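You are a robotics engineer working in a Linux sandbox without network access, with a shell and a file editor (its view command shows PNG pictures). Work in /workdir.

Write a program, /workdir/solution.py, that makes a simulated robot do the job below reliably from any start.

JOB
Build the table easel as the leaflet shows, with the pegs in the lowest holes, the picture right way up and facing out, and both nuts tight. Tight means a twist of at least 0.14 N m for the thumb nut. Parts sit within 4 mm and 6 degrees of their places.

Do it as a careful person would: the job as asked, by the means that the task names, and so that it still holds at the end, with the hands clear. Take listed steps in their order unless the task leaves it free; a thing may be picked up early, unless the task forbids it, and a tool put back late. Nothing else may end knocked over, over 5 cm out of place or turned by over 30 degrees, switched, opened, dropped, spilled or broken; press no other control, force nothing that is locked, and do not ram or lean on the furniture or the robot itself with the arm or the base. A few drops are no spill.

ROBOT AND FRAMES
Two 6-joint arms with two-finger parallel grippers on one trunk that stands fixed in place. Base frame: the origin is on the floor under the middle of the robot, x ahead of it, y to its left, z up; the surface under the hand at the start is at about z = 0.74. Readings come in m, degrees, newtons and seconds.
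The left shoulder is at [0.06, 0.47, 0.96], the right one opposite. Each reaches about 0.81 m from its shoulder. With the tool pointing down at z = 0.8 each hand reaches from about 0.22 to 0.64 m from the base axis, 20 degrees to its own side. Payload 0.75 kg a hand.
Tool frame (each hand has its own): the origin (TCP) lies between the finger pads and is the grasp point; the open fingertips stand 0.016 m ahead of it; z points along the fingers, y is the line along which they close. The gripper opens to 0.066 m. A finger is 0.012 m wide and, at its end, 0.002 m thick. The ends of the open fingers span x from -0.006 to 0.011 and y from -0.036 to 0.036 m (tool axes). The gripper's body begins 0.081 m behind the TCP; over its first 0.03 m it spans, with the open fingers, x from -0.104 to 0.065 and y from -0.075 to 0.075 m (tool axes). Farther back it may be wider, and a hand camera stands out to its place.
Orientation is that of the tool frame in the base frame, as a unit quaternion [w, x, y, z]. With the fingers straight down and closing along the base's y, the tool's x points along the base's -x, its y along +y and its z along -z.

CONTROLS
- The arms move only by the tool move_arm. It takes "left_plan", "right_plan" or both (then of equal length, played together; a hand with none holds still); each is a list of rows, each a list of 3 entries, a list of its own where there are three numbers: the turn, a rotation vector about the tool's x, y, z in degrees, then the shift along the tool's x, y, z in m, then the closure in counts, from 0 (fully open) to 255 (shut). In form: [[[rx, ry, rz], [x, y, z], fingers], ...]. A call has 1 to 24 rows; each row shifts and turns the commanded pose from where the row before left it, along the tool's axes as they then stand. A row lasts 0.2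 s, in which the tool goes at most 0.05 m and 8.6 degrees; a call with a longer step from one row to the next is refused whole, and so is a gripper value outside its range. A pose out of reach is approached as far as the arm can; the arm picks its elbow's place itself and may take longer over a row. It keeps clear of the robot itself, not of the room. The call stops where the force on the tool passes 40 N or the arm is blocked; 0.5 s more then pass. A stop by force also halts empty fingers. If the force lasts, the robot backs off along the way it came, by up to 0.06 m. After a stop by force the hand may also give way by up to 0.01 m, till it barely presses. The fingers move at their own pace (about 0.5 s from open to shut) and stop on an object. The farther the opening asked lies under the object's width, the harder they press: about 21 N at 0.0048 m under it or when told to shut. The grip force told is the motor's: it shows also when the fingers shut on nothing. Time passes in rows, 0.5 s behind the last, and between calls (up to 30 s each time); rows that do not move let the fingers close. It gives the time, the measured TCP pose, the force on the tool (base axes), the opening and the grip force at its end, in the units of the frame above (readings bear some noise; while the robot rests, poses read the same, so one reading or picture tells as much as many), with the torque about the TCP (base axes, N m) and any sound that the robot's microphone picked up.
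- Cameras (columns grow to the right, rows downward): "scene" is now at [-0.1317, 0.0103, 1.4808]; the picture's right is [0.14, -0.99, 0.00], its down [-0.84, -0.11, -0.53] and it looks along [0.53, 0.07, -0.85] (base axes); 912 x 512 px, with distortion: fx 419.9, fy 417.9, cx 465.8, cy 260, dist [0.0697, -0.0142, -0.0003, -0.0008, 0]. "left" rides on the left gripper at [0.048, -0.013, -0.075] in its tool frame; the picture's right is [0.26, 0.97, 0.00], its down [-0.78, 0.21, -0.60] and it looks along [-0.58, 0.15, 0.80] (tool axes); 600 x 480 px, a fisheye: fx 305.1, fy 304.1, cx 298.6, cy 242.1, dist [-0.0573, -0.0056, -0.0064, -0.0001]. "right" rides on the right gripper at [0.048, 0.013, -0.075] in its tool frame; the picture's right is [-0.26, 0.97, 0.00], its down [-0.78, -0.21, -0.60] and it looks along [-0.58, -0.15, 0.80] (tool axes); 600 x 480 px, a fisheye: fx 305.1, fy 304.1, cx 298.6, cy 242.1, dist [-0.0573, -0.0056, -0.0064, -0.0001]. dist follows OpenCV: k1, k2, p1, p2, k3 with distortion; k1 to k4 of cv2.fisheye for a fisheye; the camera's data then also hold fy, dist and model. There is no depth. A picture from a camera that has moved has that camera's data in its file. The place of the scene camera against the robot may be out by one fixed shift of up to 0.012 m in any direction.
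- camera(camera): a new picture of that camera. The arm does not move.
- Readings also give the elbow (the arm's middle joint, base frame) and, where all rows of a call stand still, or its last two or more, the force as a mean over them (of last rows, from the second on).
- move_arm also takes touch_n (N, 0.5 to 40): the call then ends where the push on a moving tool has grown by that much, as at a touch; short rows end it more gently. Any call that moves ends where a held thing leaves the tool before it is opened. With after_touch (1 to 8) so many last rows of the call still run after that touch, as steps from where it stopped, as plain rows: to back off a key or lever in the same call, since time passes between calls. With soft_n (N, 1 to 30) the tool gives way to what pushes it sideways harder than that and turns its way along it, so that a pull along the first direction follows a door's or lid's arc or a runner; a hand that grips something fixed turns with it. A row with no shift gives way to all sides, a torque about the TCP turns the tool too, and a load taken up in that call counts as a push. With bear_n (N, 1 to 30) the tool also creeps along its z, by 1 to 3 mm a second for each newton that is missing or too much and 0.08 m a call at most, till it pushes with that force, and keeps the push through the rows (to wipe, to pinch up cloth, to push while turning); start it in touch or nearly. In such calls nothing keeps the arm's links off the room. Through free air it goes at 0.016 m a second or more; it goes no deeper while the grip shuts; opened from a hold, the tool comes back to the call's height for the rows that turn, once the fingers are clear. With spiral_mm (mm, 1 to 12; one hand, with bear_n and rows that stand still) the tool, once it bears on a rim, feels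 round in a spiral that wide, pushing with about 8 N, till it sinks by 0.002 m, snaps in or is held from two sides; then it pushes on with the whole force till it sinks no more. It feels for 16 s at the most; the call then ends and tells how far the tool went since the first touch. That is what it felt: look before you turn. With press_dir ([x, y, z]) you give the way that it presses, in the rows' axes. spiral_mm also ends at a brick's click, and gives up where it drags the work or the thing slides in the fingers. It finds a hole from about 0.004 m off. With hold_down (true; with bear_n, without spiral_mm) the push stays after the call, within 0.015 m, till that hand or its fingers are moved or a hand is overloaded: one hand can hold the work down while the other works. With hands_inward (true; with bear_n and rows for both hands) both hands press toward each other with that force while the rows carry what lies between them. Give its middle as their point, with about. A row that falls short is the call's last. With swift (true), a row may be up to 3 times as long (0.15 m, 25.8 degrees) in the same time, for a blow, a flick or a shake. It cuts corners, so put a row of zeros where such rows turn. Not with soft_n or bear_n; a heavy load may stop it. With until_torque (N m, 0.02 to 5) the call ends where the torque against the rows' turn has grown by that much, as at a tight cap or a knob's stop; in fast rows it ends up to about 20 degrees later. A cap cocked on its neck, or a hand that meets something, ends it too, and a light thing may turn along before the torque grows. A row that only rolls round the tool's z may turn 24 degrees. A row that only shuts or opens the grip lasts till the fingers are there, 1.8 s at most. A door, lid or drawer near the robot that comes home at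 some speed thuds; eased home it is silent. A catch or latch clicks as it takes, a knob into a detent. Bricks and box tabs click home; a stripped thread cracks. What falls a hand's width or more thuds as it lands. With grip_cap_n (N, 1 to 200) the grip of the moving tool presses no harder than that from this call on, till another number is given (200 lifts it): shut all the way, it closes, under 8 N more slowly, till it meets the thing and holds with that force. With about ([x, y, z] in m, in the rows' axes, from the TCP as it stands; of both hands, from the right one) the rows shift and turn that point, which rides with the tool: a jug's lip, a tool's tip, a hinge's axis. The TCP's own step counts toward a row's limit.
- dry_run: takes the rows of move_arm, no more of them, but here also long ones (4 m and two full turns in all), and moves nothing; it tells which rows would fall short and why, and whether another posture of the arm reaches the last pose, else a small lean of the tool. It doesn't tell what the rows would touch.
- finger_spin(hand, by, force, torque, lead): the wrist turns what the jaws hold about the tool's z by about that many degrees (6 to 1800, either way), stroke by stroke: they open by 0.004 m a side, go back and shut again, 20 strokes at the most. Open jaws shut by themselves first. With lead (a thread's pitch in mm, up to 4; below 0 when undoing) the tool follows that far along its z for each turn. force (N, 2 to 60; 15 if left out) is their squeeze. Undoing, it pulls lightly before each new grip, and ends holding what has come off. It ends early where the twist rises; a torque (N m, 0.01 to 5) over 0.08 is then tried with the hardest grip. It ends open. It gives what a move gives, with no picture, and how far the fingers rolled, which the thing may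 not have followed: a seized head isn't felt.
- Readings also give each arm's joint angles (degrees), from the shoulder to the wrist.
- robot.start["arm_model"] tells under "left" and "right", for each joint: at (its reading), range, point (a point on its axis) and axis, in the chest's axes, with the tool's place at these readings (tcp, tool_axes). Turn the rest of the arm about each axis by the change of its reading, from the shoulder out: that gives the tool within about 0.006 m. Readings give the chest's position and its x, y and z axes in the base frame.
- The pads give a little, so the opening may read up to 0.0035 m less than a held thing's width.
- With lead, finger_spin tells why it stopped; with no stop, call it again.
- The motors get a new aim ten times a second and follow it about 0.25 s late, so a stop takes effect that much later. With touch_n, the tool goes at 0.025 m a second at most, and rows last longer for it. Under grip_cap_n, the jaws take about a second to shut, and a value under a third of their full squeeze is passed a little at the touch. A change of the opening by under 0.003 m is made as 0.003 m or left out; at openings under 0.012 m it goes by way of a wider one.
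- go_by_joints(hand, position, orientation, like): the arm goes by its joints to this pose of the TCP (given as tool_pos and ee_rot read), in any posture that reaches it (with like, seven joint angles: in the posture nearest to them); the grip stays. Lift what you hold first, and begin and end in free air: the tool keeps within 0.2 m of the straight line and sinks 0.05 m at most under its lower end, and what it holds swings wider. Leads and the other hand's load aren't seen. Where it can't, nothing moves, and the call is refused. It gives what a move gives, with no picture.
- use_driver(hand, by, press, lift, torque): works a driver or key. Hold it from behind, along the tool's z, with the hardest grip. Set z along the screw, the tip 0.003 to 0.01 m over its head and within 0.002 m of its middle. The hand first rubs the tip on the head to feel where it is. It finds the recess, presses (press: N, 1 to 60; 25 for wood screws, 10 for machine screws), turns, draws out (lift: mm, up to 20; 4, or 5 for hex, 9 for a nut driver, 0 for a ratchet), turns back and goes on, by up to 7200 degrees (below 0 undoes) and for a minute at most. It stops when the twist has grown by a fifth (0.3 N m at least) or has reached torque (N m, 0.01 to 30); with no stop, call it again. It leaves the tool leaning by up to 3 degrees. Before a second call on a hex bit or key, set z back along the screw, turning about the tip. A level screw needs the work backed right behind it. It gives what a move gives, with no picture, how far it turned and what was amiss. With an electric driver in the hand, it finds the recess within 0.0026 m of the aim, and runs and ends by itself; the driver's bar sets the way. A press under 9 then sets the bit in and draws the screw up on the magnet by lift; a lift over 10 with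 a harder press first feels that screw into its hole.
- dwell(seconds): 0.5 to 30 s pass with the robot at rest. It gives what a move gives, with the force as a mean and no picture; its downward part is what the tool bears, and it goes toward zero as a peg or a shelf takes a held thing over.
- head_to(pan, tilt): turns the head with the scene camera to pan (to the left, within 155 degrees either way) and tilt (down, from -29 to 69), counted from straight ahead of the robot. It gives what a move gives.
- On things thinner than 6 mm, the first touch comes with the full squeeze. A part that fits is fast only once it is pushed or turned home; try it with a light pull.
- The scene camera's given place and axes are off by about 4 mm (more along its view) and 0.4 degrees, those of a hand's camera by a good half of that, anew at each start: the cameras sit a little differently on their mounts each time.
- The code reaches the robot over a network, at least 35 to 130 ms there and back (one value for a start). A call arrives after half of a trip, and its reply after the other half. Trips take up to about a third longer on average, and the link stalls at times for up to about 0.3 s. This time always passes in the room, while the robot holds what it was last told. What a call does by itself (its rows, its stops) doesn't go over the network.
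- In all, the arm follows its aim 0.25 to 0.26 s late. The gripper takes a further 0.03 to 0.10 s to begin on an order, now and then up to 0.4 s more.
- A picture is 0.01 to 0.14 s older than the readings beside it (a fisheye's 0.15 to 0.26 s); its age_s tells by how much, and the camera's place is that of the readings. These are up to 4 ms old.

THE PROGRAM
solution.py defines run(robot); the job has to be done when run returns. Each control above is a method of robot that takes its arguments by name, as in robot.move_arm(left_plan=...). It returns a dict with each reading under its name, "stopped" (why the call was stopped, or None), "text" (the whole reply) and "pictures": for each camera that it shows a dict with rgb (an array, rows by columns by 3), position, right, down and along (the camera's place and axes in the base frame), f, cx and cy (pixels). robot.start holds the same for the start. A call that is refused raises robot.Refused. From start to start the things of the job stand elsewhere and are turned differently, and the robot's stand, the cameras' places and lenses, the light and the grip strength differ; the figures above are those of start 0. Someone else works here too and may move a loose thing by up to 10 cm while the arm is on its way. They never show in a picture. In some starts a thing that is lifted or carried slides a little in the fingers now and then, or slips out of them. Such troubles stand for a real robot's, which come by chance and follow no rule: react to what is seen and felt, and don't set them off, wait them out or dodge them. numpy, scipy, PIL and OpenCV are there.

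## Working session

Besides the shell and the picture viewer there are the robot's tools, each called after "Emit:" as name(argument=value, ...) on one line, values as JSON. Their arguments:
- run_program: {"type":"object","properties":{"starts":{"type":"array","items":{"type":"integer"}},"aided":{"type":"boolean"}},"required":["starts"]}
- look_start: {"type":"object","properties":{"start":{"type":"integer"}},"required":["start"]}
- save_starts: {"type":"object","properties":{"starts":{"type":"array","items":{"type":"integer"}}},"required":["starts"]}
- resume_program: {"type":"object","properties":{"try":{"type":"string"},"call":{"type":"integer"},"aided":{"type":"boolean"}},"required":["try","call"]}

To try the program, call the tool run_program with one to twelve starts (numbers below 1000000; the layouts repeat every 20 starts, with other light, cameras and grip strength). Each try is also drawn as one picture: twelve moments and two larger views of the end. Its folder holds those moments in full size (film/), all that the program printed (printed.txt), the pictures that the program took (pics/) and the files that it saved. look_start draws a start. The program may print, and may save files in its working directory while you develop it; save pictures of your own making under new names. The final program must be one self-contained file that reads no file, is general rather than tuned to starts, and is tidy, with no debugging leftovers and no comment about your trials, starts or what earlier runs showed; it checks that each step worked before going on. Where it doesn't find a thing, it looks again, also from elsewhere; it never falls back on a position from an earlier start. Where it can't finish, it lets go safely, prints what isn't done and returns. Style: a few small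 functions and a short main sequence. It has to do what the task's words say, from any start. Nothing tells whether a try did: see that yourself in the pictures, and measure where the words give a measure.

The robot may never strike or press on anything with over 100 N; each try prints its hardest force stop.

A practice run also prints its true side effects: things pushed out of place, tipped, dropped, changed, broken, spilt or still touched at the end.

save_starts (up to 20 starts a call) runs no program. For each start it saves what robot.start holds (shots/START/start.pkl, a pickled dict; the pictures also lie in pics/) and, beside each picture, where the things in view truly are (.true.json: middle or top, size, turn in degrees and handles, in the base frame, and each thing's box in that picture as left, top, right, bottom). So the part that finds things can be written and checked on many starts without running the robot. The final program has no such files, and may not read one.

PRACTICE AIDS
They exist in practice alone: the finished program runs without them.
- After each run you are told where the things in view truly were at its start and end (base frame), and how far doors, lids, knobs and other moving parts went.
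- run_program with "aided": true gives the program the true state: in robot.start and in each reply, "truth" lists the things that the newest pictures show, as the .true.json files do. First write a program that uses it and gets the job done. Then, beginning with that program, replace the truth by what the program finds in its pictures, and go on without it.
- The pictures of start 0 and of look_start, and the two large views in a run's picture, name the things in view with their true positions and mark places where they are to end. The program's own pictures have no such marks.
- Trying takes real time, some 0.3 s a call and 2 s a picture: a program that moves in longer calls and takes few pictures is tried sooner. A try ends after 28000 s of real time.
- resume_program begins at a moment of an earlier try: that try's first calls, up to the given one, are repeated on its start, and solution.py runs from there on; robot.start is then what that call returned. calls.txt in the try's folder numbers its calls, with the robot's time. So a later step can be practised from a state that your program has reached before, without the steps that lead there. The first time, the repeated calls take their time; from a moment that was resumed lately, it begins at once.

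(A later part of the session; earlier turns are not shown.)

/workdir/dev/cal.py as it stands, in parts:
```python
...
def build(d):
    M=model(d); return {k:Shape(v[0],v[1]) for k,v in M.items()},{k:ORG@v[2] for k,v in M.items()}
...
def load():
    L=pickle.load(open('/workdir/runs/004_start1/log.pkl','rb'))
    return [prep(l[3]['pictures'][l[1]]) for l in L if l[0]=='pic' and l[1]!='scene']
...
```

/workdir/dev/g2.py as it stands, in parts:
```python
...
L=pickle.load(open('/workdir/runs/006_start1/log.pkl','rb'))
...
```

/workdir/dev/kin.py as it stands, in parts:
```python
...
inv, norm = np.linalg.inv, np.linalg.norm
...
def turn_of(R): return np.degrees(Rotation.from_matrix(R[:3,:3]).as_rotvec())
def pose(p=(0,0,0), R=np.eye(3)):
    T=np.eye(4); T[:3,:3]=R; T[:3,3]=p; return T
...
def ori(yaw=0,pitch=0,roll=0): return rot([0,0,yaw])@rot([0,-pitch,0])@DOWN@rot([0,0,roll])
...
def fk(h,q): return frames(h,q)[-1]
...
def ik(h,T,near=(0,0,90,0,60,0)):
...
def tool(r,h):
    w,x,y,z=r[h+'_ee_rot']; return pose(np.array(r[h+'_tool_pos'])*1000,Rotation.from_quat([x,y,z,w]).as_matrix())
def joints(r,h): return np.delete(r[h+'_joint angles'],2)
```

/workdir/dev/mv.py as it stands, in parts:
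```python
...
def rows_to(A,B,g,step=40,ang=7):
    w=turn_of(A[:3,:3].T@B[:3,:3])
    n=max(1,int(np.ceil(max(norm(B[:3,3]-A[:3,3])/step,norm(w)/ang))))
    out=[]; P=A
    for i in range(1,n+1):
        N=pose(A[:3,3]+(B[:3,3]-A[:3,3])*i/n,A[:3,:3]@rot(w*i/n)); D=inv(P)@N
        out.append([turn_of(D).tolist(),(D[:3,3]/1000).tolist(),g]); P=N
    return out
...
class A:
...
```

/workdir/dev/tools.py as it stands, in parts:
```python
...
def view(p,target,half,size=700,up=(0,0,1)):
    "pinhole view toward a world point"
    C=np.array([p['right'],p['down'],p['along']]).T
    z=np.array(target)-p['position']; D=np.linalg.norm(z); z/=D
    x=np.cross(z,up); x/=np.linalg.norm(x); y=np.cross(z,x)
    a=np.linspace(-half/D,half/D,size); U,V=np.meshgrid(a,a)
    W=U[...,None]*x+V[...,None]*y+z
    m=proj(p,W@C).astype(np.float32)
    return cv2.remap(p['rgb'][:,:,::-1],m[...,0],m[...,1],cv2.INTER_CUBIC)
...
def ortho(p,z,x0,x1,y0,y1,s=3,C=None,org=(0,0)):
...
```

Emit:
run_program(starts=[1], aided=true)

```text
start 1: the program ran to its end; ended at 222 s after 107 calls; force stops 0; side effects: none; picture: runs/009_start1/film.png
truly, at the start (base frame, m): easel upright middle [0.378, 0.115, 0.769], turned -90.0 degrees; ledge peg middle [0.428, 0.293, 0.777], turned -90.0 degrees; easel upright middle [0.378, 0.165, 0.769], turned -90.0 degrees; ledge peg middle [0.428, 0.237, 0.777], turned -90.0 degrees; canvas ledge middle [0.293, -0.315, 0.761], turned -90.0 degrees; flower canvas middle [0.514, -0.315, 0.812], turned -90.0 degrees; canvas clamp bar middle [0.377, -0.315, 0.762], turned -90.0 degrees; easel head rail middle [0.449, -0.315, 0.764], turned -90.0 degrees; blue dipper pot middle [0.494, 0.347, 0.772], turned -179.0 degrees; thumb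 nut middle [0.269, 0.249, 0.756], turned 131.0 degrees; thumb nut middle [0.345, 0.314, 0.756], turned -112.0 degrees; easel base middle [0.419, -0.05, 0.776], turned -90.0 degrees; easel work board middle [0.389, -0.05, 0.764], turned -90.0 degrees; blue tray middle [0.649, -0.235, 0.752], turned -90.0 degrees; easel leaflet middle [0.682, 0.245, 0.873], turned -95.0 degrees
truly, at the end (base frame, m): easel upright middle [0.378, 0.115, 0.769], turned -90.0 degrees; ledge peg middle [0.428, 0.293, 0.777], turned -90.0 degrees; easel upright middle [0.378, 0.165, 0.769], turned -90.0 degrees; ledge peg middle [0.428, 0.237, 0.777], turned -90.0 degrees; canvas ledge middle [0.293, -0.315, 0.761], turned -90.0 degrees; flower canvas middle [0.514, -0.315, 0.812], turned -90.0 degrees; canvas clamp bar middle [0.377, -0.315, 0.762], turned -90.0 degrees; easel head rail middle [0.449, -0.315, 0.764], turned -90.0 degrees; blue dipper pot middle [0.494, 0.347, 0.772], turned -179.0 degrees; thumb nut middle [0.269, 0.249, 0.756], turned 131.0 degrees; thumb nut middle [0.345, 0.314, 0.756], turned -112.0 degrees; easel base middle [0.419, -0.05, 0.776], turned -90.0 degrees; easel work board middle [0.389, -0.05, 0.764], turned -90.0 degrees; painted red t-shirt middle [0.377, -0.666, 0.772], its own corners (two of the hem, then the upper outer ends) [[0.298, -0.67, 0.741], [0.37, -0.662, 0.741], [0.426, -0.764, 0.741], [0.322, -0.589, 0.741]], the middle of its top edge [0.461, -0.688, 0.745], 21% lying open; easel leaflet middle [0.682, 0.245, 0.873], turned -95.0 degrees; blue tray middle [0.649, -0.235, 0.752], turned -90.0 degrees
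.38 -0.17 -0.44  | -0.13 -1.31 -1.05 -0.35 -0.12 
ABx     -0.5   0.6  -2.9  | -0.03  0.24  0.10 -0.03 -0.05  0.10  | -0.10 -1.45 -1.02 -0.29 -0.17 
ABx     -0.8   0.9  -2.4  | -0.00  0.02  0.33 -0.05 -0.14  0.24  | -0.44 -1.45 -0.84 -0.35  0.02 
ABx      0.4   1.2  -3.1  | -0.18  0.30  0.07  0.14 -0.02 -0.13  | -0.31 -1.12 -0.46 -0.19  0.05 
ABx      1.0   0.2  -2.4  | -0.15  0.28  0.00 -0.07 -0.31  0.21  | -0.06 -1.58 -1.26 -0.34 -0.21 
ABx      0.1   1.0  -4.4  | -0.02  0.36  0.14 -0.28  0.01  0.35  | -0.31 -1.25 -0.79 -0.23 -0.06 
ABx      0.3   1.1  -2.2  | -0.19  0.04  0.27 -0.10 -0.38  0.38  | -0.30 -1.36 -0.99 -0.24 -0.04 
ABx     -0.6   2.0  -4.1  | -0.06  0.22  0.41  0.09 -0.06  0.12  | -0.43 -1.05 -0.12 -0.14  0.20 
ABx      0.5   1.4  -3.5  | -0.14  0.30  0.04  0.18 -0.05 -0.25  | -0.28 -1.12 -0.64 -0.23 -0.01 
ABx     -0.8   1.9  -4.8  | -0.01  0.38  0.28 -0.03  0.17  0.29  | -0.68 -1.01  0.16 -0.09  0.42 
ABslow   0.3   0.9  -3.2  | -0.13  0.28  0.06  0.05 -0.16  0.15  | -0.36 -1.09 -0.42 -0.23  0.08 
ABslow  -1.2   0.8  -3.4  | -0.03  0.18  0.36  0.05 -0.16  0.15  | -0.16 -1.30 -0.86 -0.28 -0.12 
ABslow   0.3   0.7  -3.1  | -0.03  0.28  0.26 -0.75 -0.06  0.55  | -0.43 -1.10 -0.14 -0.12  0.25 
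ABslow   0.1   0.1  -1.7  | -0.03  0.08  0.36 -0.75 -0.46  0.55  | -0.10 -1.51 -1.17 -0.27 -0.07 
ABslow   0.0   0.1  -2.9  | -0.03  0.18  0.46 -1.25 -0.56  1.15  | -0.69 -1.01 -0.11 -0.15  0.26 
ABslow  -0.2   0.0  -2.5  | -0.03  0.08  0.56 -1.25 -0.56  1.05  | -0.42 -1.20 -0.67 -0.16  0.03 
ABslow   0.7   0.2  -1.2  | -0.13 -0.02  0.76 -1.75 -0.96  1.15  | -0.22 -1.42 -0.92 -0.27 -0.05 
ABslow  -0.2  -0.2  -2.6  | -0.03  0.08  0.86 -2.05 -1.06  1.75  | -0.41 -1.60 -1.19 -0.25 -0.00 
ABfast   0.2   0.5  -0.9  | -0.13 -0.12  0.96 -2.45 -0.96  1.75  | -0.05 -1.38 -1.09 -0.34 -0.15 
ABfast   1.6  -1.0  -0.5  | -0.03  0.08  0.36 -1.85 -0.66  1.05  | -0.07 -1.43 -1.19 -0.40 -0.18 
ABfast   1.4   0.7  -1.6  | -0.33 -0.12  0.96 -2.05 -1.16  1.35  | -0.34 -1.52 -1.20 -0.41 -0.08 
ABfast   3.3   0.2  -1.2  | -0.33  0.18  0.56 -2.25 -0.96  1.35  | -0.07 -1.51 -1.12 -0.37 -0.14 
ABfast  -0.3   1.0  -0.2  | -0.03 -0.32  1.16 -2.55 -0.86  2.25  | -0.25 -1.28 -0.92 -0.27 -0.08 
ABfast  -0.6  -0.9  -1.0  |  0.17  0.08  0.46 -1.75 -0.36  1.25  | -0.19 -1.49 -1.20 -0.40 -0.17 
ABfast   0.7  -0.5  -2.0  | -0.03  0.18  0.66 -2.15 -0.66  1.45  | -0.04 -1.42 -0.96 -0.38 -0.09 
ABfast   1.2  -0.7  -2.6  |  0.07  0.38  0.46 -2.35 -0.46  1.85  | -0.09 -1.26 -0.98 -0.35 -0.14
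```

```bash
cd /workdir; cat runs/009_start1/printed.txt
```

```text
tiny    -0.8   2.7  -8.1  | -0.13  0.58  0.36  0.15 -0.06  0.15  | -1.29 -0.64  1.60  0.35  1.06 
tiny    -0.7   2.5  -8.0  | -0.13  0.58  0.36  0.15 -0.06  0.15  | -1.12 -0.53  1.47  0.31  0.92 
tiny    -0.7   2.4  -8.1  | -0.03  0.68  0.26  0.15 -0.06  0.15  | -1.03 -0.50  1.36  0.34  0.87 
tiny    -0.7   2.3  -8.1  | -0.03  0.68  0.26  0.15 -0.06  0.15  | -0.85 -0.56  1.09  0.24  0.73 
tiny    -0.6   2.1  -8.1  | -0.03  0.68  0.26  0.15 -0.06  0.15  | -0.69 -0.79  0.80  0.16  0.64 
tiny    -0.6   2.0  -8.1  | -0.03  0.68  0.16  0.15  0.04  0.15  | -0.66 -0.71  0.81  0.22  0.63 
tiny    -0.6   1.9  -8.1  | -0.03  0.68  0.16  0.15  0.04  0.15  | -0.70 -0.72  0.67  0.15  0.59 
tiny    -0.6   1.8  -7.8  | -0.03  0.78  0.16  0.15  0.04  0.15  | -0.73 -0.69  0.62  0.13  0.55 
tiny    -0.6   1.7  -7.9  | -0.03  0.78  0.16  0.15  0.04  0.15  | -0.82 -0.80  0.50  0.12  0.59 
tiny    -0.6   1.7  -7.9  | -0.03  0.78  0.16  0.15  0.04  0.15  | -0.51 -0.79  0.45  0.09  0.47 
tiny    -0.6   1.6  -8.0  | -0.03  0.78  0.06  0.05  0.04  0.15  | -0.60 -0.82  0.34  0.06  0.48 
tiny    -0.6   1.6  -8.1  | -0.03  0.78  0.06  0.05  0.04  0.15  | -0.46 -0.81  0.29  0.07  0.45 
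AB       0.7   0.3  -2.0  | -0.13  0.18 -0.04  0.05 -0.16 -0.05  | -0.23 -1.30 -0.96 -0.38 -0.11 
AB       0.5   1.0  -2.0  | -0.13  0.08  0.26 -0.35 -0.26  0.15  | -0.02 -1.27 -0.98 -0.35 -0.14 
AB       0.8   0.4  -3.5  | -0.13  0.28  0.06 -0.05 -0.26  0.15  | -0.06 -1.69 -1.30 -0.34 -0.17 
AB       0.0   1.3  -4.3  | -0.13  0.38  0.06  0.45 -0.16 -0.45  | -0.16 -1.00 -0.21 -0.11  0.10 
AB       0.5   0.6  -2.8  | -0.13  0.28  0.06  0.05 -0.26  0.05  | -0.29 -1.12 -0.93 -0.33 -0.13 
AB       0.3   0.4  -2.6  | -0.13  0.18  0.16 -0.15 -0.46  0.35  | -0.02 -1.37 -1.01 -0.40 -0.20 
AB       0.6   1.0  -3.5  | -0.23  0.18  0.26 -0.25 -0.56  0.45  | -0.26 -1.31 -1.00 -0.29 -0.09 
AB       0.0   0.7  -2.4  | -0.13  0.18  0.16  0.05 -0.26  0.15  | -0.14 -1.49 -1.13 -0.39 -0.09 
AB      -0.7  -0.1  -4.1  |  0.07  0.48 -0.04 -0.05  0.04  0.45  | -0.27 -1.59 -1.16 -0.30 -0.11 
AB       0.9   1.2  -2.8  | -0.23  0.08  0.36 -0.25 -0.56  0.25  | -0.08 -1.36 -1.07 -0.38 -0.14 
ABx      0.7   1.1  -3.7  | -0.23  0.28  0.16 -0.05 -0.36  0.15  | -0.39 -1.34 -0.96 -0.34 -0.01 
ABx      1.0   1.2  -3.6  | -0.20  0.36  0.09 -0.06 -0.05  0.28  | -0.33 -1.42 -1.05 -0.38 -0.06 
ABx     -0.4   0.1  -3.4  | -0.07  0.24  0.13  0.13 -0.13 -0.18  | -0.38 -1.20 -0.73 -0.32  0.00 
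ABx      1.1   0.3  -2.9  | -0.24  0.32 -0.04  0.21 -0.32 -0.05  | -0.19 -1.30 -1.00 -0.35 -0.15 
ABx     -0.1   0.6  -2.6  | -0.12  0.10  0.19  0.00 -0.30  0.19  | -0.16 -1.39 -1.05 -0.39 -0.05 
ABx     -0.1   0.0  -2.3  |  0.01  0.28 -0.17  0.29  0.21 -0.37  | -0.30 -1.10 -0.33 -0.18  0.10 
ABx      0.5   1.4  -3.2  | -0.16  0.26  0.06  0.38 -0.17 -0.44  | -0.13 -1.31 -1.05 -0.35 -0.12 
ABx     -0.5   0.6  -2.9  | -0.03  0.24  0.10 -0.03 -0.05  0.10  | -0.10 -1.45 -1.02 -0.29 -0.17 
ABx     -0.8   0.9  -2.4  | -0.00  0.02  0.33 -0.05 -0.14  0.24  | -0.44 -1.45 -0.84 -0.35  0.02 
ABx      0.4   1.2  -3.1  | -0.18  0.30  0.07  0.14 -0.02 -0.13  | -0.31 -1.12 -0.46 -0.19  0.05 
ABx      1.0   0.2  -2.4  | -0.15  0.28  0.00 -0.07 -0.31  0.21  | -0.06 -1.58 -1.26 -0.34 -0.21 
ABx      0.1   1.0  -4.4  | -0.02  0.36  0.14 -0.28  0.01  0.35  | -0.31 -1.25 -0.79 -0.23 -0.06 
ABx      0.3   1.1  -2.2  | -0.19  0.04  0.27 -0.10 -0.38  0.38  | -0.30 -1.36 -0.99 -0.24 -0.04 
ABx     -0.6   2.0  -4.1  | -0.06  0.22  0.41  0.09 -0.06  0.12  | -0.43 -1.05 -0.12 -0.14  0.20 
ABx      0.5   1.4  -3.5  | -0.14  0.30  0.04  0.18 -0.05 -0.25  | -0.28 -1.12 -0.64 -0.23 -0.01 
ABx     -0.8   1.9  -4.8  | -0.01  0.38  0.28 -0.03  0.17  0.29  | -0.68 -1.01  0.16 -0.09  0.42 
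ABslow   0.3   0.9  -3.2  | -0.13  0.28  0.06  0.05 -0.16  0.15  | -0.36 -1.09 -0.42 -0.23  0.08 
ABslow  -1.2   0.8  -3.4  | -0.03  0.18  0.36  0.05 -0.16  0.15  | -0.16 -1.30 -0.86 -0.28 -0.12 
ABslow   0.3   0.7  -3.1  | -0.03  0.28  0.26 -0.75 -0.06  0.55  | -0.43 -1.10 -0.14 -0.12  0.25 
ABslow   0.1   0.1  -1.7  | -0.03  0.08  0.36 -0.75 -0.46  0.55  | -0.10 -1.51 -1.17 -0.27 -0.07 
ABslow   0.0   0.1  -2.9  | -0.03  0.18  0.46 -1.25 -0.56  1.15  | -0.69 -1.01 -0.11 -0.15  0.26 
ABslow  -0.2   0.0  -2.5  | -0.03  0.08  0.56 -1.25 -0.56  1.05  | -0.42 -1.20 -0.67 -0.16  0.03 
ABslow   0.7   0.2  -1.2  | -0.13 -0.02  0.76 -1.75 -0.96  1.15  | -0.22 -1.42 -0.92 -0.27 -0.05 
ABslow  -0.2  -0.2  -2.6  | -0.03  0.08  0.86 -2.05 -1.06  1.75  | -0.41 -1.60 -1.19 -0.25 -0.00 
ABfast   0.2   0.5  -0.9  | -0.13 -0.12  0.96 -2.45 -0.96  1.75  | -0.05 -1.38 -1.09 -0.34 -0.15 
ABfast   1.6  -1.0  -0.5  | -0.03  0.08  0.36 -1.85 -0.66  1.05  | -0.07 -1.43 -1.19 -0.40 -0.18 
ABfast   1.4   0.7  -1.6  | -0.33 -0.12  0.96 -2.05 -1.16  1.35  | -0.34 -1.52 -1.20 -0.41 -0.08 
ABfast   3.3   0.2  -1.2  | -0.33  0.18  0.56 -2.25 -0.96  1.35  | -0.07 -1.51 -1.12 -0.37 -0.14 
ABfast  -0.3   1.0  -0.2  | -0.03 -0.32  1.16 -2.55 -0.86  2.25  | -0.25 -1.28 -0.92 -0.27 -0.08 
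ABfast  -0.6  -0.9  -1.0  |  0.17  0.08  0.46 -1.75 -0.36  1.25  | -0.19 -1.49 -1.20 -0.40 -0.17 
ABfast   0.7  -0.5  -2.0  | -0.03  0.18  0.66 -2.15 -0.66  1.45  | -0.04 -1.42 -0.96 -0.38 -0.09 
ABfast   1.2  -0.7  -2.6  |  0.07  0.38  0.46 -2.35 -0.46  1.85  | -0.09 -1.26 -0.98 -0.35 -0.14 
```

```bash
cd /workdir; sed -n '1,4p;70,74p' runs/009_start1/calls.txt | cut -c1-400; ls runs/009_start1; cd dev; cat > f5.py <<'E'
from kin import *
exec(open('mv.py').read())
O,LOG=pickle.load(open('../runs/009_start1/log.pkl','rb')); h='left'
T=pose((430,60,900),ori(-10,50)); q0=ik(h,T); B=fk(h,q0-[1,4,2,2,2,2])
for s in (10,2): 
    r=rows_to(B,T,0,s); print(len(r),np.round(r[0][0],4).tolist(),np.round(r[0][1],6).tolist())
for k,qc,r in O[30:]:
    E=inv(fk(h,qc))@fk(h,joints(r,h)); print(k,turn_of(E),E[:3,3])
E
python f5.py
```

```text
1 1.6 s go_by_joints
2 3.3 s go_by_joints
3 6.7 s move_arm
4 7.8 s move_arm
70 132.7 s move_arm
71 134.5 s move_arm
72 139.8 s move_arm
73 141.8 s move_arm
74 143.6 s move_arm
calls.txt
film
film.png
log.pkl
pics
printed.txt
solution.py
6 [-0.6927, 0.8371, 0.0904] [0.00886, 0.001797, 0.002905]
29 [-0.1433, 0.1732, 0.0187] [0.001833, 0.000372, 0.000601]
ABx [-0.04  0.22  0.  ] [2.37 0.87 0.57]
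ABx [-0.3   0.33  0.12] [2.43 1.82 2.55]
ABx [ 0.06  0.18 -0.08] [1.61 0.28 2.24]
ABx [-0.24  0.14  0.15] [3.01 0.93 2.28]
ABx [ 0.08  0.19 -0.25] [1.42 1.24 1.47]
ABx [-0.3   0.47  0.14] [4.47 2.1  2.05]
ABx [-0.24  0.34  0.22] [2.53 1.34 2.35]
ABx [-0.49  0.38  0.12] [4.65 2.04 2.52]
ABslow [-0.11  0.27 -0.07] [2.2  0.89 2.18]
ABslow [-0.13  0.4   0.11] [3.84 1.25 1.57]
ABslow [-0.15 -0.13  0.32] [2.11 1.01 1.99]
ABslow [ 0.29 -0.13  0.27] [ 1.47 -0.14  1.02]
ABslow [ 0.34 -0.3   0.17] [ 1.88 -0.17  1.7 ]
ABslow [ 0.34 -0.3   0.27] [1.79 0.14 1.28]
ABslow [ 0.66 -0.48  0.55] [1.14 0.06 1.42]
ABslow [ 0.77 -0.52  0.37] [ 2.38 -0.67  1.64]
ABfast [ 0.69 -0.85  0.55] [0.22 0.51 1.12]
ABfast [ 0.6  -0.79  0.62] [-0.82 -1.22  0.99]
ABfast [ 0.69 -0.57  0.52] [0.44 1.51 2.03]
ABfast [ 0.56 -0.79  0.61] [-0.52  0.77  3.16]
ABfast [ 0.68 -0.93  0.19] [ 0.15  0.69 -0.18]
ABfast [ 0.4  -0.71  0.52] [ 0.67 -1.27  0.23]
ABfast [ 0.44 -0.72  0.68] [ 1.33 -0.05  1.94]
ABfast [ 0.34 -0.88  0.5 ] [ 1.33 -0.84  2.32]
```

```bash
mkdir -p /workdir/src; cd /workdir/src
cat > a_geo.py <<'E'
"""Builds the table easel with two arms.

Lengths are in mm and angles in degrees. Every part, link and camera is a Frame whose pose is
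refined by matching its model's edges to the pictures; this also calibrates the arms.
"""
from itertools import product

import cv2
import numpy as np
from scipy.spatial import ConvexHull
from scipy.spatial.transform import Rotation

inv, norm = np.linalg.inv, np.linalg.norm
X, Y, Z = np.eye(3)
RAD = np.pi / 180
rng = np.random.default_rng(0)


class Trouble(Exception):
    """A step did not work."""


# ---------------------------------------------------------------- geometry

def pose(shift=(0, 0, 0), spin=(0, 0, 0)):
    T = np.eye(4)
    T[:3, :3] = cv2.Rodrigues(np.asarray(spin, float) * RAD)[0]
    T[:3, 3] = shift
    return T


def turn(spin):
    return pose(spin=spin)


def spin_of(T):
    return Rotation.from_matrix(T[:3, :3]).as_rotvec() / RAD


def at(T, points):
    return np.asarray(points, float) @ T[:3, :3].T + T[:3, 3]


def unit(v):
    return v / norm(v, axis=-1, keepdims=True)


def aimed(origin, z, y):
    """The pose at origin with this z axis and a y axis as near as can be to the given one."""
    T = pose(origin)
    z = unit(np.asarray(z, float))
    x = unit(np.cross(y, z))
    T[:3, :3] = np.c_[x, np.cross(z, x), z]
    return T


def line(A, B, pace):
    """Poses on the straight way from A to B, at most pace mm (or half as many degrees) apart."""
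    spin, shift = spin_of(inv(A) @ B), B[:3, 3] - A[:3, 3]
    n = int(max(norm(shift), 2 * norm(spin)) / pace) + 1
    return [pose(shift * k / n) @ A @ turn(spin * k / n) for k in range(1, n + 1)]


# ---------------------------------------------------------------- kinematics

LINKS = [((0, 0, 0), Z), ((0, 0, 0), Y), ((59.55, 0, 300), Y), ((0, 0, 300), Z), ((0, 0, 0), Y), ((0, 0, 199.7), Z)]
LOW, HIGH = np.array([[-120, -60, 8, -168, 10, -168], [120, 66, 150, 168, 121, 168]], float)


def chain(shoulder, q):
    """The poses of an arm's six links; the last is the tool."""
    poses = [shoulder]
    for (offset, axis), angle in zip(LINKS, q):
        poses.append(poses[-1] @ pose(offset, axis * angle))
    return poses[1:]


def jacobian(poses, point):
    """How a point of the tool moves with each joint."""
    axes = np.array([T[:3, :3] @ axis for T, (_, axis) in zip(poses, LINKS)])
    return np.cross(axes, [point - T[:3, 3] for T in poses]).T * RAD


def inverse(T):
    """Joint angles (elbow up, wrist unflipped) for a tool pose in the shoulder's frame, or None."""
    (upper, _), (fore, _), (hand, _) = LINKS[2], LINKS[3], LINKS[5]
    wrist, a, b = T[:3, 3] - hand[2] * T[:3, 2], norm(upper), fore[2]
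    cosine = (wrist @ wrist - a * a - b * b) / (2 * a * b)
    if abs(cosine) > 1:
        return None
    bend, crank = np.arccos(cosine), np.arctan2(upper[0], upper[2])
    lean = np.arctan2(np.hypot(*wrist[:2]), wrist[2]) - np.arctan2(b * np.sin(bend), a + b * cosine)
    q = np.array([np.arctan2(wrist[1], wrist[0]), lean - crank, bend + crank]) / RAD
    R = (turn(Z * q[0]) @ turn(Y * (q[1] + q[2]))).T @ T
    wrist = np.arctan2([R[1, 2], np.hypot(R[0, 2], R[1, 2]), R[2, 1]], [R[0, 2], R[2, 2], -R[2, 0]])
    return np.r_[q, wrist / RAD]


E
cat > b_shapes.py <<'E'
# ---------------------------------------------------------------- shapes

def box(x, y, z):
    return np.array(list(product(x, y, z)), float)


def ring(radius, z, n=24):
    angle = (np.arange(n) + 0.5) * 2 * np.pi / n
    return np.c_[radius * np.cos(angle), radius * np.sin(angle), np.full(n, z)]


def drum(radius, z0, z1, n=24):
    return np.vstack([ring(radius, z0, n), ring(radius, z1, n)])


def square(side, z):
    return ring(side / 2 ** 0.5, z, 4)


def pair(points, y=60):
    return [points + Y * y, points - Y * y]


class Shape:
    """Convex solids and the outlines of their holes, sampled along the edges."""

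    def __init__(self, solids, holes=(), spacing=3.0):
        self.solids, edges = [], []
        for corners in solids:
            hull = ConvexHull(corners)
            self.solids.append(np.unique(hull.equations.round(4), axis=0))
            for f, g in ((f, g) for f, row in enumerate(hull.neighbors) for g in row if g > f):
                ends = corners[np.intersect1d(hull.simplices[f], hull.simplices[g])]
                if hull.equations[f, :3] @ hull.equations[g, :3] < 0.999:
                    edges.append((*ends, *hull.equations[[f, g], :3], 0))
        for rim in holes:
            normal = unit(np.cross(rim[1] - rim[0], rim[2] - rim[1]))
            edges += [(a, b, normal, normal, 1) for a, b in zip(rim, np.roll(rim, 1, 0))]
        samples = []
        for a, b, left, right, hole in edges:
            n = max(1, round(norm(b - a) * (1 + hole) / spacing))
            samples += [(a + (b - a) * (k + 0.5) / n, unit(b - a), left, right, X * hole) for k in range(n)]
        self.points, self.along, self.left, self.right, hole = np.array(samples).transpose(1, 0, 2)
        self.hole = hole[:, 0] > 0
        self.rounded = ((self.left * self.right).sum(1) > 0.8) & ~self.hole
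        self.bare = sum((self.points @ s[:, :3].T + s[:, 3]).max(1) < 0.2 for s in self.solids) == 1
        self.corners = np.vstack(solids)

    def outline(self, eye):
        """Which samples lie on an edge that faces the eye."""
        sight = unit(eye - self.points)
        a, b = (sight * self.left).sum(1), (sight * self.right).sum(1)
        return self.bare & np.where(self.rounded, a * b < 0, np.maximum(a, b) > 0.1 + 0.15 * self.hole)


def finger(side, levels):
    """A piece of a finger from its cross sections (z, x range, y range)."""
    return np.vstack([box(x, np.multiply(y, side), [z]) for z, x, y in levels])


BEAM = pose((16.3, 0, 51.4), Y * 8)
MORTISE_DEPTH, PEG_HOLE, SHOULDER, STUD_TIP = 36.0, 66.8, 250.4, 272.0
BASE = Shape(pair(box((-115, 115), (-10, 10), (0, 29.3)), 100.2)
             + [box((-110, -50), (-90.2, 90.2), (2, 20.7)), box((85.6, 110), (-90.2, 90.2), (4.5, 23.4)),
                at(BEAM, box((-20, 20), (-90.2, 90.2), (-45.5, 0)))],
             [ring(23.4, 20.7) - X * 80] + [at(BEAM, rim) for rim in pair(square(16.9, 0))])
UPRIGHT = Shape([np.vstack([square(16, 0), square(16, 238.4), square(9.6, SHOULDER)]), drum(2.9, SHOULDER, STUD_TIP, 12)],
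                [at(pose(Z * (PEG_HOLE + 25 * k), Y * face), ring(3.2, 8, 12)) for k in range(3) for face in (90, -90)])
PEG = Shape([drum(7.6, -18, 0), drum(2.7, 0, 25, 12)], spacing=2)
LEDGE = Shape([box((-36.8, 16.2), (-105, 105), (0, 16)), box((-36.8, -30.4), (-105, 105), (16, 25))],
              pair(square(17.5, 16)) + pair(square(17.5, 0)[::-1]))
CLAMP = Shape([box((-33, 16), (-85, 85), (0, 13.5)), box((-33, -27), (-85, 85), (-6.5, 0))],
              pair(square(17.5, 13.5)) + pair(square(17.5, 0)[::-1]))
RAIL = Shape([box((-11, 11), (-80, 80), (0, 12))], pair(ring(4.2, 12, 12)) + pair(ring(4.2, 0, 12)[::-1]))
CANVAS = Shape([box((-7.5, 7.5), (-89, 89), (0, 127))])
NUT = Shape([drum(13.9, 5, 15), drum(8.1, 0, 5)], [ring(3.25, 15, 12), ring(3.25, 0, 12)[::-1]], spacing=2)
POT = Shape([np.vstack([ring(21.1, 0), ring(23.3, 46)])])
BOARD = Shape([box((-160, 160), (-400, 400), (-9, 0)), box((37, 53), (265, 365), (0.5, 40))]
              + [box((x - 6, x + 6), (145, 235), (0.5, 12)) for x in (60, -80)]
              + [box((x - 3.8, x + 3.8), (-325, -205), (0.5, 14)) for x in (112.3, 137.7)]
              + [rest - Y * 265 for rest in pair(box((45.7, 74.3), (-6, 6), (0.5, 9)), 35)], spacing=5)
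TIP, KNUCKLE = (16, (-2.6, 7.6), (0, 2)), (-38, (-17.5, 18.5), (3.8, 22))
FINGERS = [Shape([finger(side, [TIP, KNUCKLE])]) for side in (1, -1)]
KNUCKLES = [Shape([finger(side, [KNUCKLE, (-48, (-23, 27), (4.5, 25)), (-60, (-25, 28), (5.5, 26))]),
                   finger(side, [(-60, (-18, 20), (5.5, 26)), (-74, (-18, 20), (5.5, 26))])], spacing=8) for side in (1, -1)]
PALM = Shape([box((-24, 27), (-76, 76), (-106, -74)), drum(38, -232, -106, 8),
              np.vstack([box([-90], (-28, 28), [-91]), box([-108], (-28, 28), (-108, -125)),
                         box((-75, -25), (-28, 28), [-142]), box([-25], (-28, 28), [-106])])], spacing=10)
STALK = Shape([box((27, 64), (-11, 11), (-94, -68))], spacing=8)
UPPER_ARM = Shape([box((-30, 60), (-30, 30), (0, 320))], spacing=20)
FOREARM = Shape([box((-28, 28), (-32, 32), (0, 300))], spacing=15)


E
cat > c_see.py <<'E'
# ---------------------------------------------------------------- estimation

class Frame:
    """A pose relative to a parent. All frames share one vector of errors and its covariance."""
    every, error, cov = [], np.zeros(0), np.zeros((0, 0))

    def __init__(self, parent, nominal, sigma=0, shape=None):
        self.slot, self.shape = slice(len(Frame.error), len(Frame.error) + 6), shape
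        Frame.every.append(self)
        Frame.error, Frame.cov = np.pad(Frame.error, (0, 6)), np.pad(Frame.cov, (0, 6))
        self.put(parent, nominal, sigma)

    def put(self, parent, nominal, sigma):
        self.parent, self.nominal = parent, nominal
        self.forget(0, sigma)

    def forget(self, kept, sigma):
        """Keeps only this share of what is known about the frame's error."""
        Frame.error[self.slot] *= kept
        Frame.cov[self.slot] *= kept
        Frame.cov[:, self.slot] *= kept
        self.loosen(np.multiply(sigma, (1 - kept ** 2) ** 0.5))

    def loosen(self, sigma):
        Frame.cov[self.slot, self.slot] += np.diag(np.ones(6) * np.square(sigma))

    @property
    def offset(self):
        return pose(*Frame.error[self.slot].reshape(2, 3))

    @property
    def T(self):
        return (self.parent.T if self.parent else np.eye(4)) @ self.nominal @ self.offset

    def lever(self):
        """The frame's shift (at the world's origin) and spin for a unit of each error."""
        lever = self.parent.lever() if self.parent else np.zeros((6, len(Frame.error)))
        R, origin = self.T[:3, :3], self.T[:3, 3]
        lever[:, self.slot] = np.block([[R, np.cross(origin, R.T).T * RAD], [np.zeros((3, 3)), R]])
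        return lever


def planes(placed):
    """The faces of (shape, pose) pairs in the world, and where each solid's faces begin."""
    solids = [faces @ inv(T) for shape, T in placed for faces in shape.solids]
    return np.vstack(solids).astype(np.float32), np.cumsum([0] + [len(s) for s in solids[:-1]])


def hidden(points, eye, faces, starts):
    """Which points have a solid between them and the eye."""
    a = (faces @ np.r_[eye, 1] + 0.4)[:, None].astype(np.float32)
    b = faces[:, :3] @ points.T.astype(np.float32) + faces[:, 3:] + 0.4
    crossing = a / (a - b + 1e-9)
    enter = np.maximum.reduceat(np.where(a > 0, np.where(b < 0, crossing, 2), 0), starts)
    leave = np.minimum.reduceat(np.where((a <= 0) & (b > 0), crossing, 1), starts)
    return (enter < leave).any(0)


def camera_pose(picture):
    return aimed(np.multiply(picture["position"], 1000), picture["along"], picture["down"])


class View:
    """A picture, with the camera that took it and the robot's links that may block it."""

    def __init__(self, picture, eye, blockers):
        self.picture, self.eye, self.blockers, self.fixed = picture, eye, blockers, None
        self.image = cv2.GaussianBlur((picture["rgb"].astype(np.float32) / 255) ** 1.8, (0, 0), 0.7)
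        self.size, self.maps = np.array(self.image.shape[1::-1]), {}

    def fix(self):
        """Keeps the view usable after the arms have moved."""
        self.fixed = self.eye.T, [(link.shape, link.T) for link in self.blockers]
        return self

    @property
    def T(self):
        return self.fixed[0] if self.fixed else self.eye.T

    def project(self, points):
        p, (x, y, z) = self.picture, at(inv(self.T), points).T
        d, r = p["dist"], np.hypot(x, y) + 1e-9
        angle = np.minimum(np.arctan2(r, z), 1.3)
        if p.get("model") == "fisheye":
            scale = angle * np.polyval([*d[::-1], 1], angle ** 2) / r
        else:
            scale = np.tan(angle) * np.polyval([d[4], d[1], d[0], 1], np.tan(angle) ** 2) / r
        return np.c_[p["f"] * x * scale + p["cx"], p["fy"] * y * scale + p["cy"]]

    def shows(self, points, others):
        """Which points are in the picture and not hidden by the robot or the other (shape, pose) pairs."""
        pixels, T = self.project(points), self.T
        ok = ((pixels > 4) & (pixels < self.size - 5)).all(1) & (unit(points - T[:3, 3]) @ T[:3, 2] > 0.55)
        links = self.fixed[1] if self.fixed else [(link.shape, link.T) for link in self.blockers]
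        ok[ok] = ~hidden(points[ok], T[:3, 3], *planes(links + others))
        return ok

    def edges(self, bodies, scene):
        """For each body in view, the indices of its visible edge samples."""
        others, found = [(body.shape, body.T) for body in scene], {}
        facing = [np.flatnonzero(body.shape.outline(at(inv(body.T), self.T[:3, 3]))) for body in bodies]
        shown = self.shows(np.vstack([at(b.T, b.shape.points[k]) for b, k in zip(bodies, facing)]), others)
        for body, k, ok in zip(bodies, facing, np.split(shown, np.cumsum([len(k) for k in facing]))):
            if ok.sum() > 4:
                found[body] = k[ok]
        return found

    def predict(self, body, k):
        """Pixels of edge samples, the edges' normals, and how the pixels move with the errors."""
        T = body.T
        points = at(T, body.shape.points[k])
        pixels = self.project(points)
        slope = np.stack([self.project(points + 0.01 * axis) - pixels for axis in (X, Y, Z)], 2) * 100
        normals = unit(np.einsum("nij,nj->ni", slope, body.shape.along[k] @ T[:3, :3].T))[:, ::-1] * (1, -1)
        lever = body.lever() - (0 if self.fixed else self.eye.lever())
        return pixels, normals, np.concatenate([slope, np.cross(points[:, None], slope) * RAD], 2), lever

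    def nearest_edges(self, pixels, normals, reach):
        """How far along each normal the nearest clear edge lies, and how clear it is (0 to 1)."""
        across, colours = np.arange(-reach - 1.5, reach + 2)[:, None] * normals[:, None], 0
        for aside in (-1.2, 0, 1.2):
            spots = ((pixels + aside * normals[:, ::-1] * (1, -1))[:, None] + across).astype(np.float32)
            colours = colours + cv2.remap(self.image, spots, None, cv2.INTER_LINEAR, borderMode=cv2.BORDER_REPLICATE) / 3
        rise = norm(np.diff(colours, axis=1), axis=2)
        a, b, c = rise[:, :-2], rise[:, 1:-1], rise[:, 2:]
        offset = np.arange(-reach, reach + 1) + np.clip(0.5 * (a - c) / np.minimum(a - 2 * b + c, -1e-6), -0.5, 0.5)
        clear = np.where((b >= a) & (b > c) & (b > 0.012), b / (b + 0.04), 0)
        best = np.arange(len(pixels)), (clear * np.exp(-(offset / reach) ** 2)).argmax(1)
        return offset[best], clear[best]

    def edge_maps(self, blur):
        """For eight directions, how much stronger the edges are than in their surroundings."""
        if blur not in self.maps:
            gx, gy = (cv2.Sobel(self.image, -1, *order) / 8 for order in ((1, 0), (0, 1)))
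            rises = [norm(gx * np.cos(a) + gy * np.sin(a), axis=2) for a in np.arange(8, dtype=np.float32) * np.pi / 8]
            smooth = [cv2.GaussianBlur(rise / (rise + 0.03), (0, 0), blur) for rise in rises]
            self.maps[blur] = np.stack([m - cv2.blur(m, (int(5 * blur) * 2 + 1,) * 2) for m in smooth])
        return self.maps[blur]


def search(views, bodies, scene):
    """Sets the errors to the random draw that best lays the bodies' edges on those in the pictures."""
    prior, basis = Frame.error.copy(), None
    for blur in (6, 3.5, 2, 1.2, 1.2):
        samples = []
        for view in views:
            found = view.edges(bodies, scene)
            share = 350 / len(views) / max(1, sum(map(len, found.values())))
            for body, k in found.items():
                pixels, normals, slope, lever = view.predict(body, rng.permutation(k)[:int(len(k) * share) + 1])
                samples.append((view, pixels, np.rint(np.arctan2(*normals.T[::-1]) / np.pi * 8).astype(int) % 8, slope @ lever))
        if not samples:
            return
        if basis is None:
            variance, axes = np.linalg.eigh(Frame.cov)
            root, motion = axes * np.sqrt(variance.clip(0)), np.vstack([s[3] for s in samples])
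            _, spread, axes = np.linalg.svd(np.vstack(motion @ root) / len(motion) ** 0.5, full_matrices=False)
            if spread[0] < 1.2:
                return
            basis, spread = root @ axes[spread > 0.4].T, spread[spread > 0.4]
            draws, best = np.zeros((1, len(spread))), 0
        if blur > 2 and blur > spread[0]:
            continue
        jitter = 1.1 if len(draws) == 1 else np.minimum(0.4, 1.3 * blur / spread) * rng.uniform(0.2, 1, (2000, 1))
        noise = rng.normal(size=(8000 if len(draws) == 1 else 2000, len(spread))) * jitter
        draws = np.vstack([draws, draws[rng.integers(len(draws), size=len(noise))] + noise])
        score = 0
        for view, pixels, direction, motion in samples:
            u, v = np.rint(pixels[..., None] + motion @ basis @ (draws - best).T).astype(int).transpose(1, 0, 2)
            score += view.edge_maps(blur)[direction[:, None], v.clip(0, view.size[1] - 1), u.clip(0, view.size[0] - 1)].sum(0)
        draws = draws[np.argsort(0.004 * score.max() * (draws ** 2).sum(1) - score)[:20]]
        best = draws[0]
        Frame.error = prior + basis @ best


def fit(views, bodies, scene):
    """Updates all frames from the pictures. Gives each body's share of matched edges and their number."""
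    prior = Frame.error.copy()
    search(views, bodies, scene)
    for reach in (4, 3, 2, 2):
        info, pull, tally = 0 * Frame.cov, 0 * prior, {body: np.zeros(2) for body in bodies}
        for view in views:
            for body, k in view.edges(bodies, scene).items():
                pixels, normals, slope, lever = view.predict(body, k)
                miss, clear = view.nearest_edges(pixels, normals, reach)
                matched = (abs(miss) < reach / 2) & (clear > 0)
                tally[body] += matched.sum(), len(k)
                weight = clear / (1 + (3 * miss / reach) ** 2) * (matched.mean() > 0.3)
                weight *= min(1, 30 / (weight.sum() + 1e-9)) / (reach / 4) ** 2
                rows = np.einsum("ni,nij->nj", normals, slope)
                info += lever.T @ (rows.T * weight @ rows) @ lever
                pull += lever.T @ (rows.T @ (weight * miss))
        cov = np.linalg.solve(np.eye(len(prior)) + Frame.cov @ info, Frame.cov)
        Frame.error = prior + cov @ (pull + info @ (Frame.error - prior))
    Frame.cov = (cov + cov.T) / 2
    return {body: (hits / max(n, 1), n) for body, (hits, n) in tally.items()}


E
cd ../dev; cat > g3.py <<'E'
from g2 import *
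from tools import ortho
S=[pickle.load(open('../shots/%d/start.pkl'%i,'rb')) for i in (0,5)]
P=[l for l in L[i0:] if l[0]=='pic']
ims=[ortho(s['pictures']['scene'],833,-20,320,-560,560,s=1.2) for s in S]
cv2.imwrite('../v/a.png',np.vstack(ims))
E
python g3.py >/dev/null
```

```text
(no output)
```

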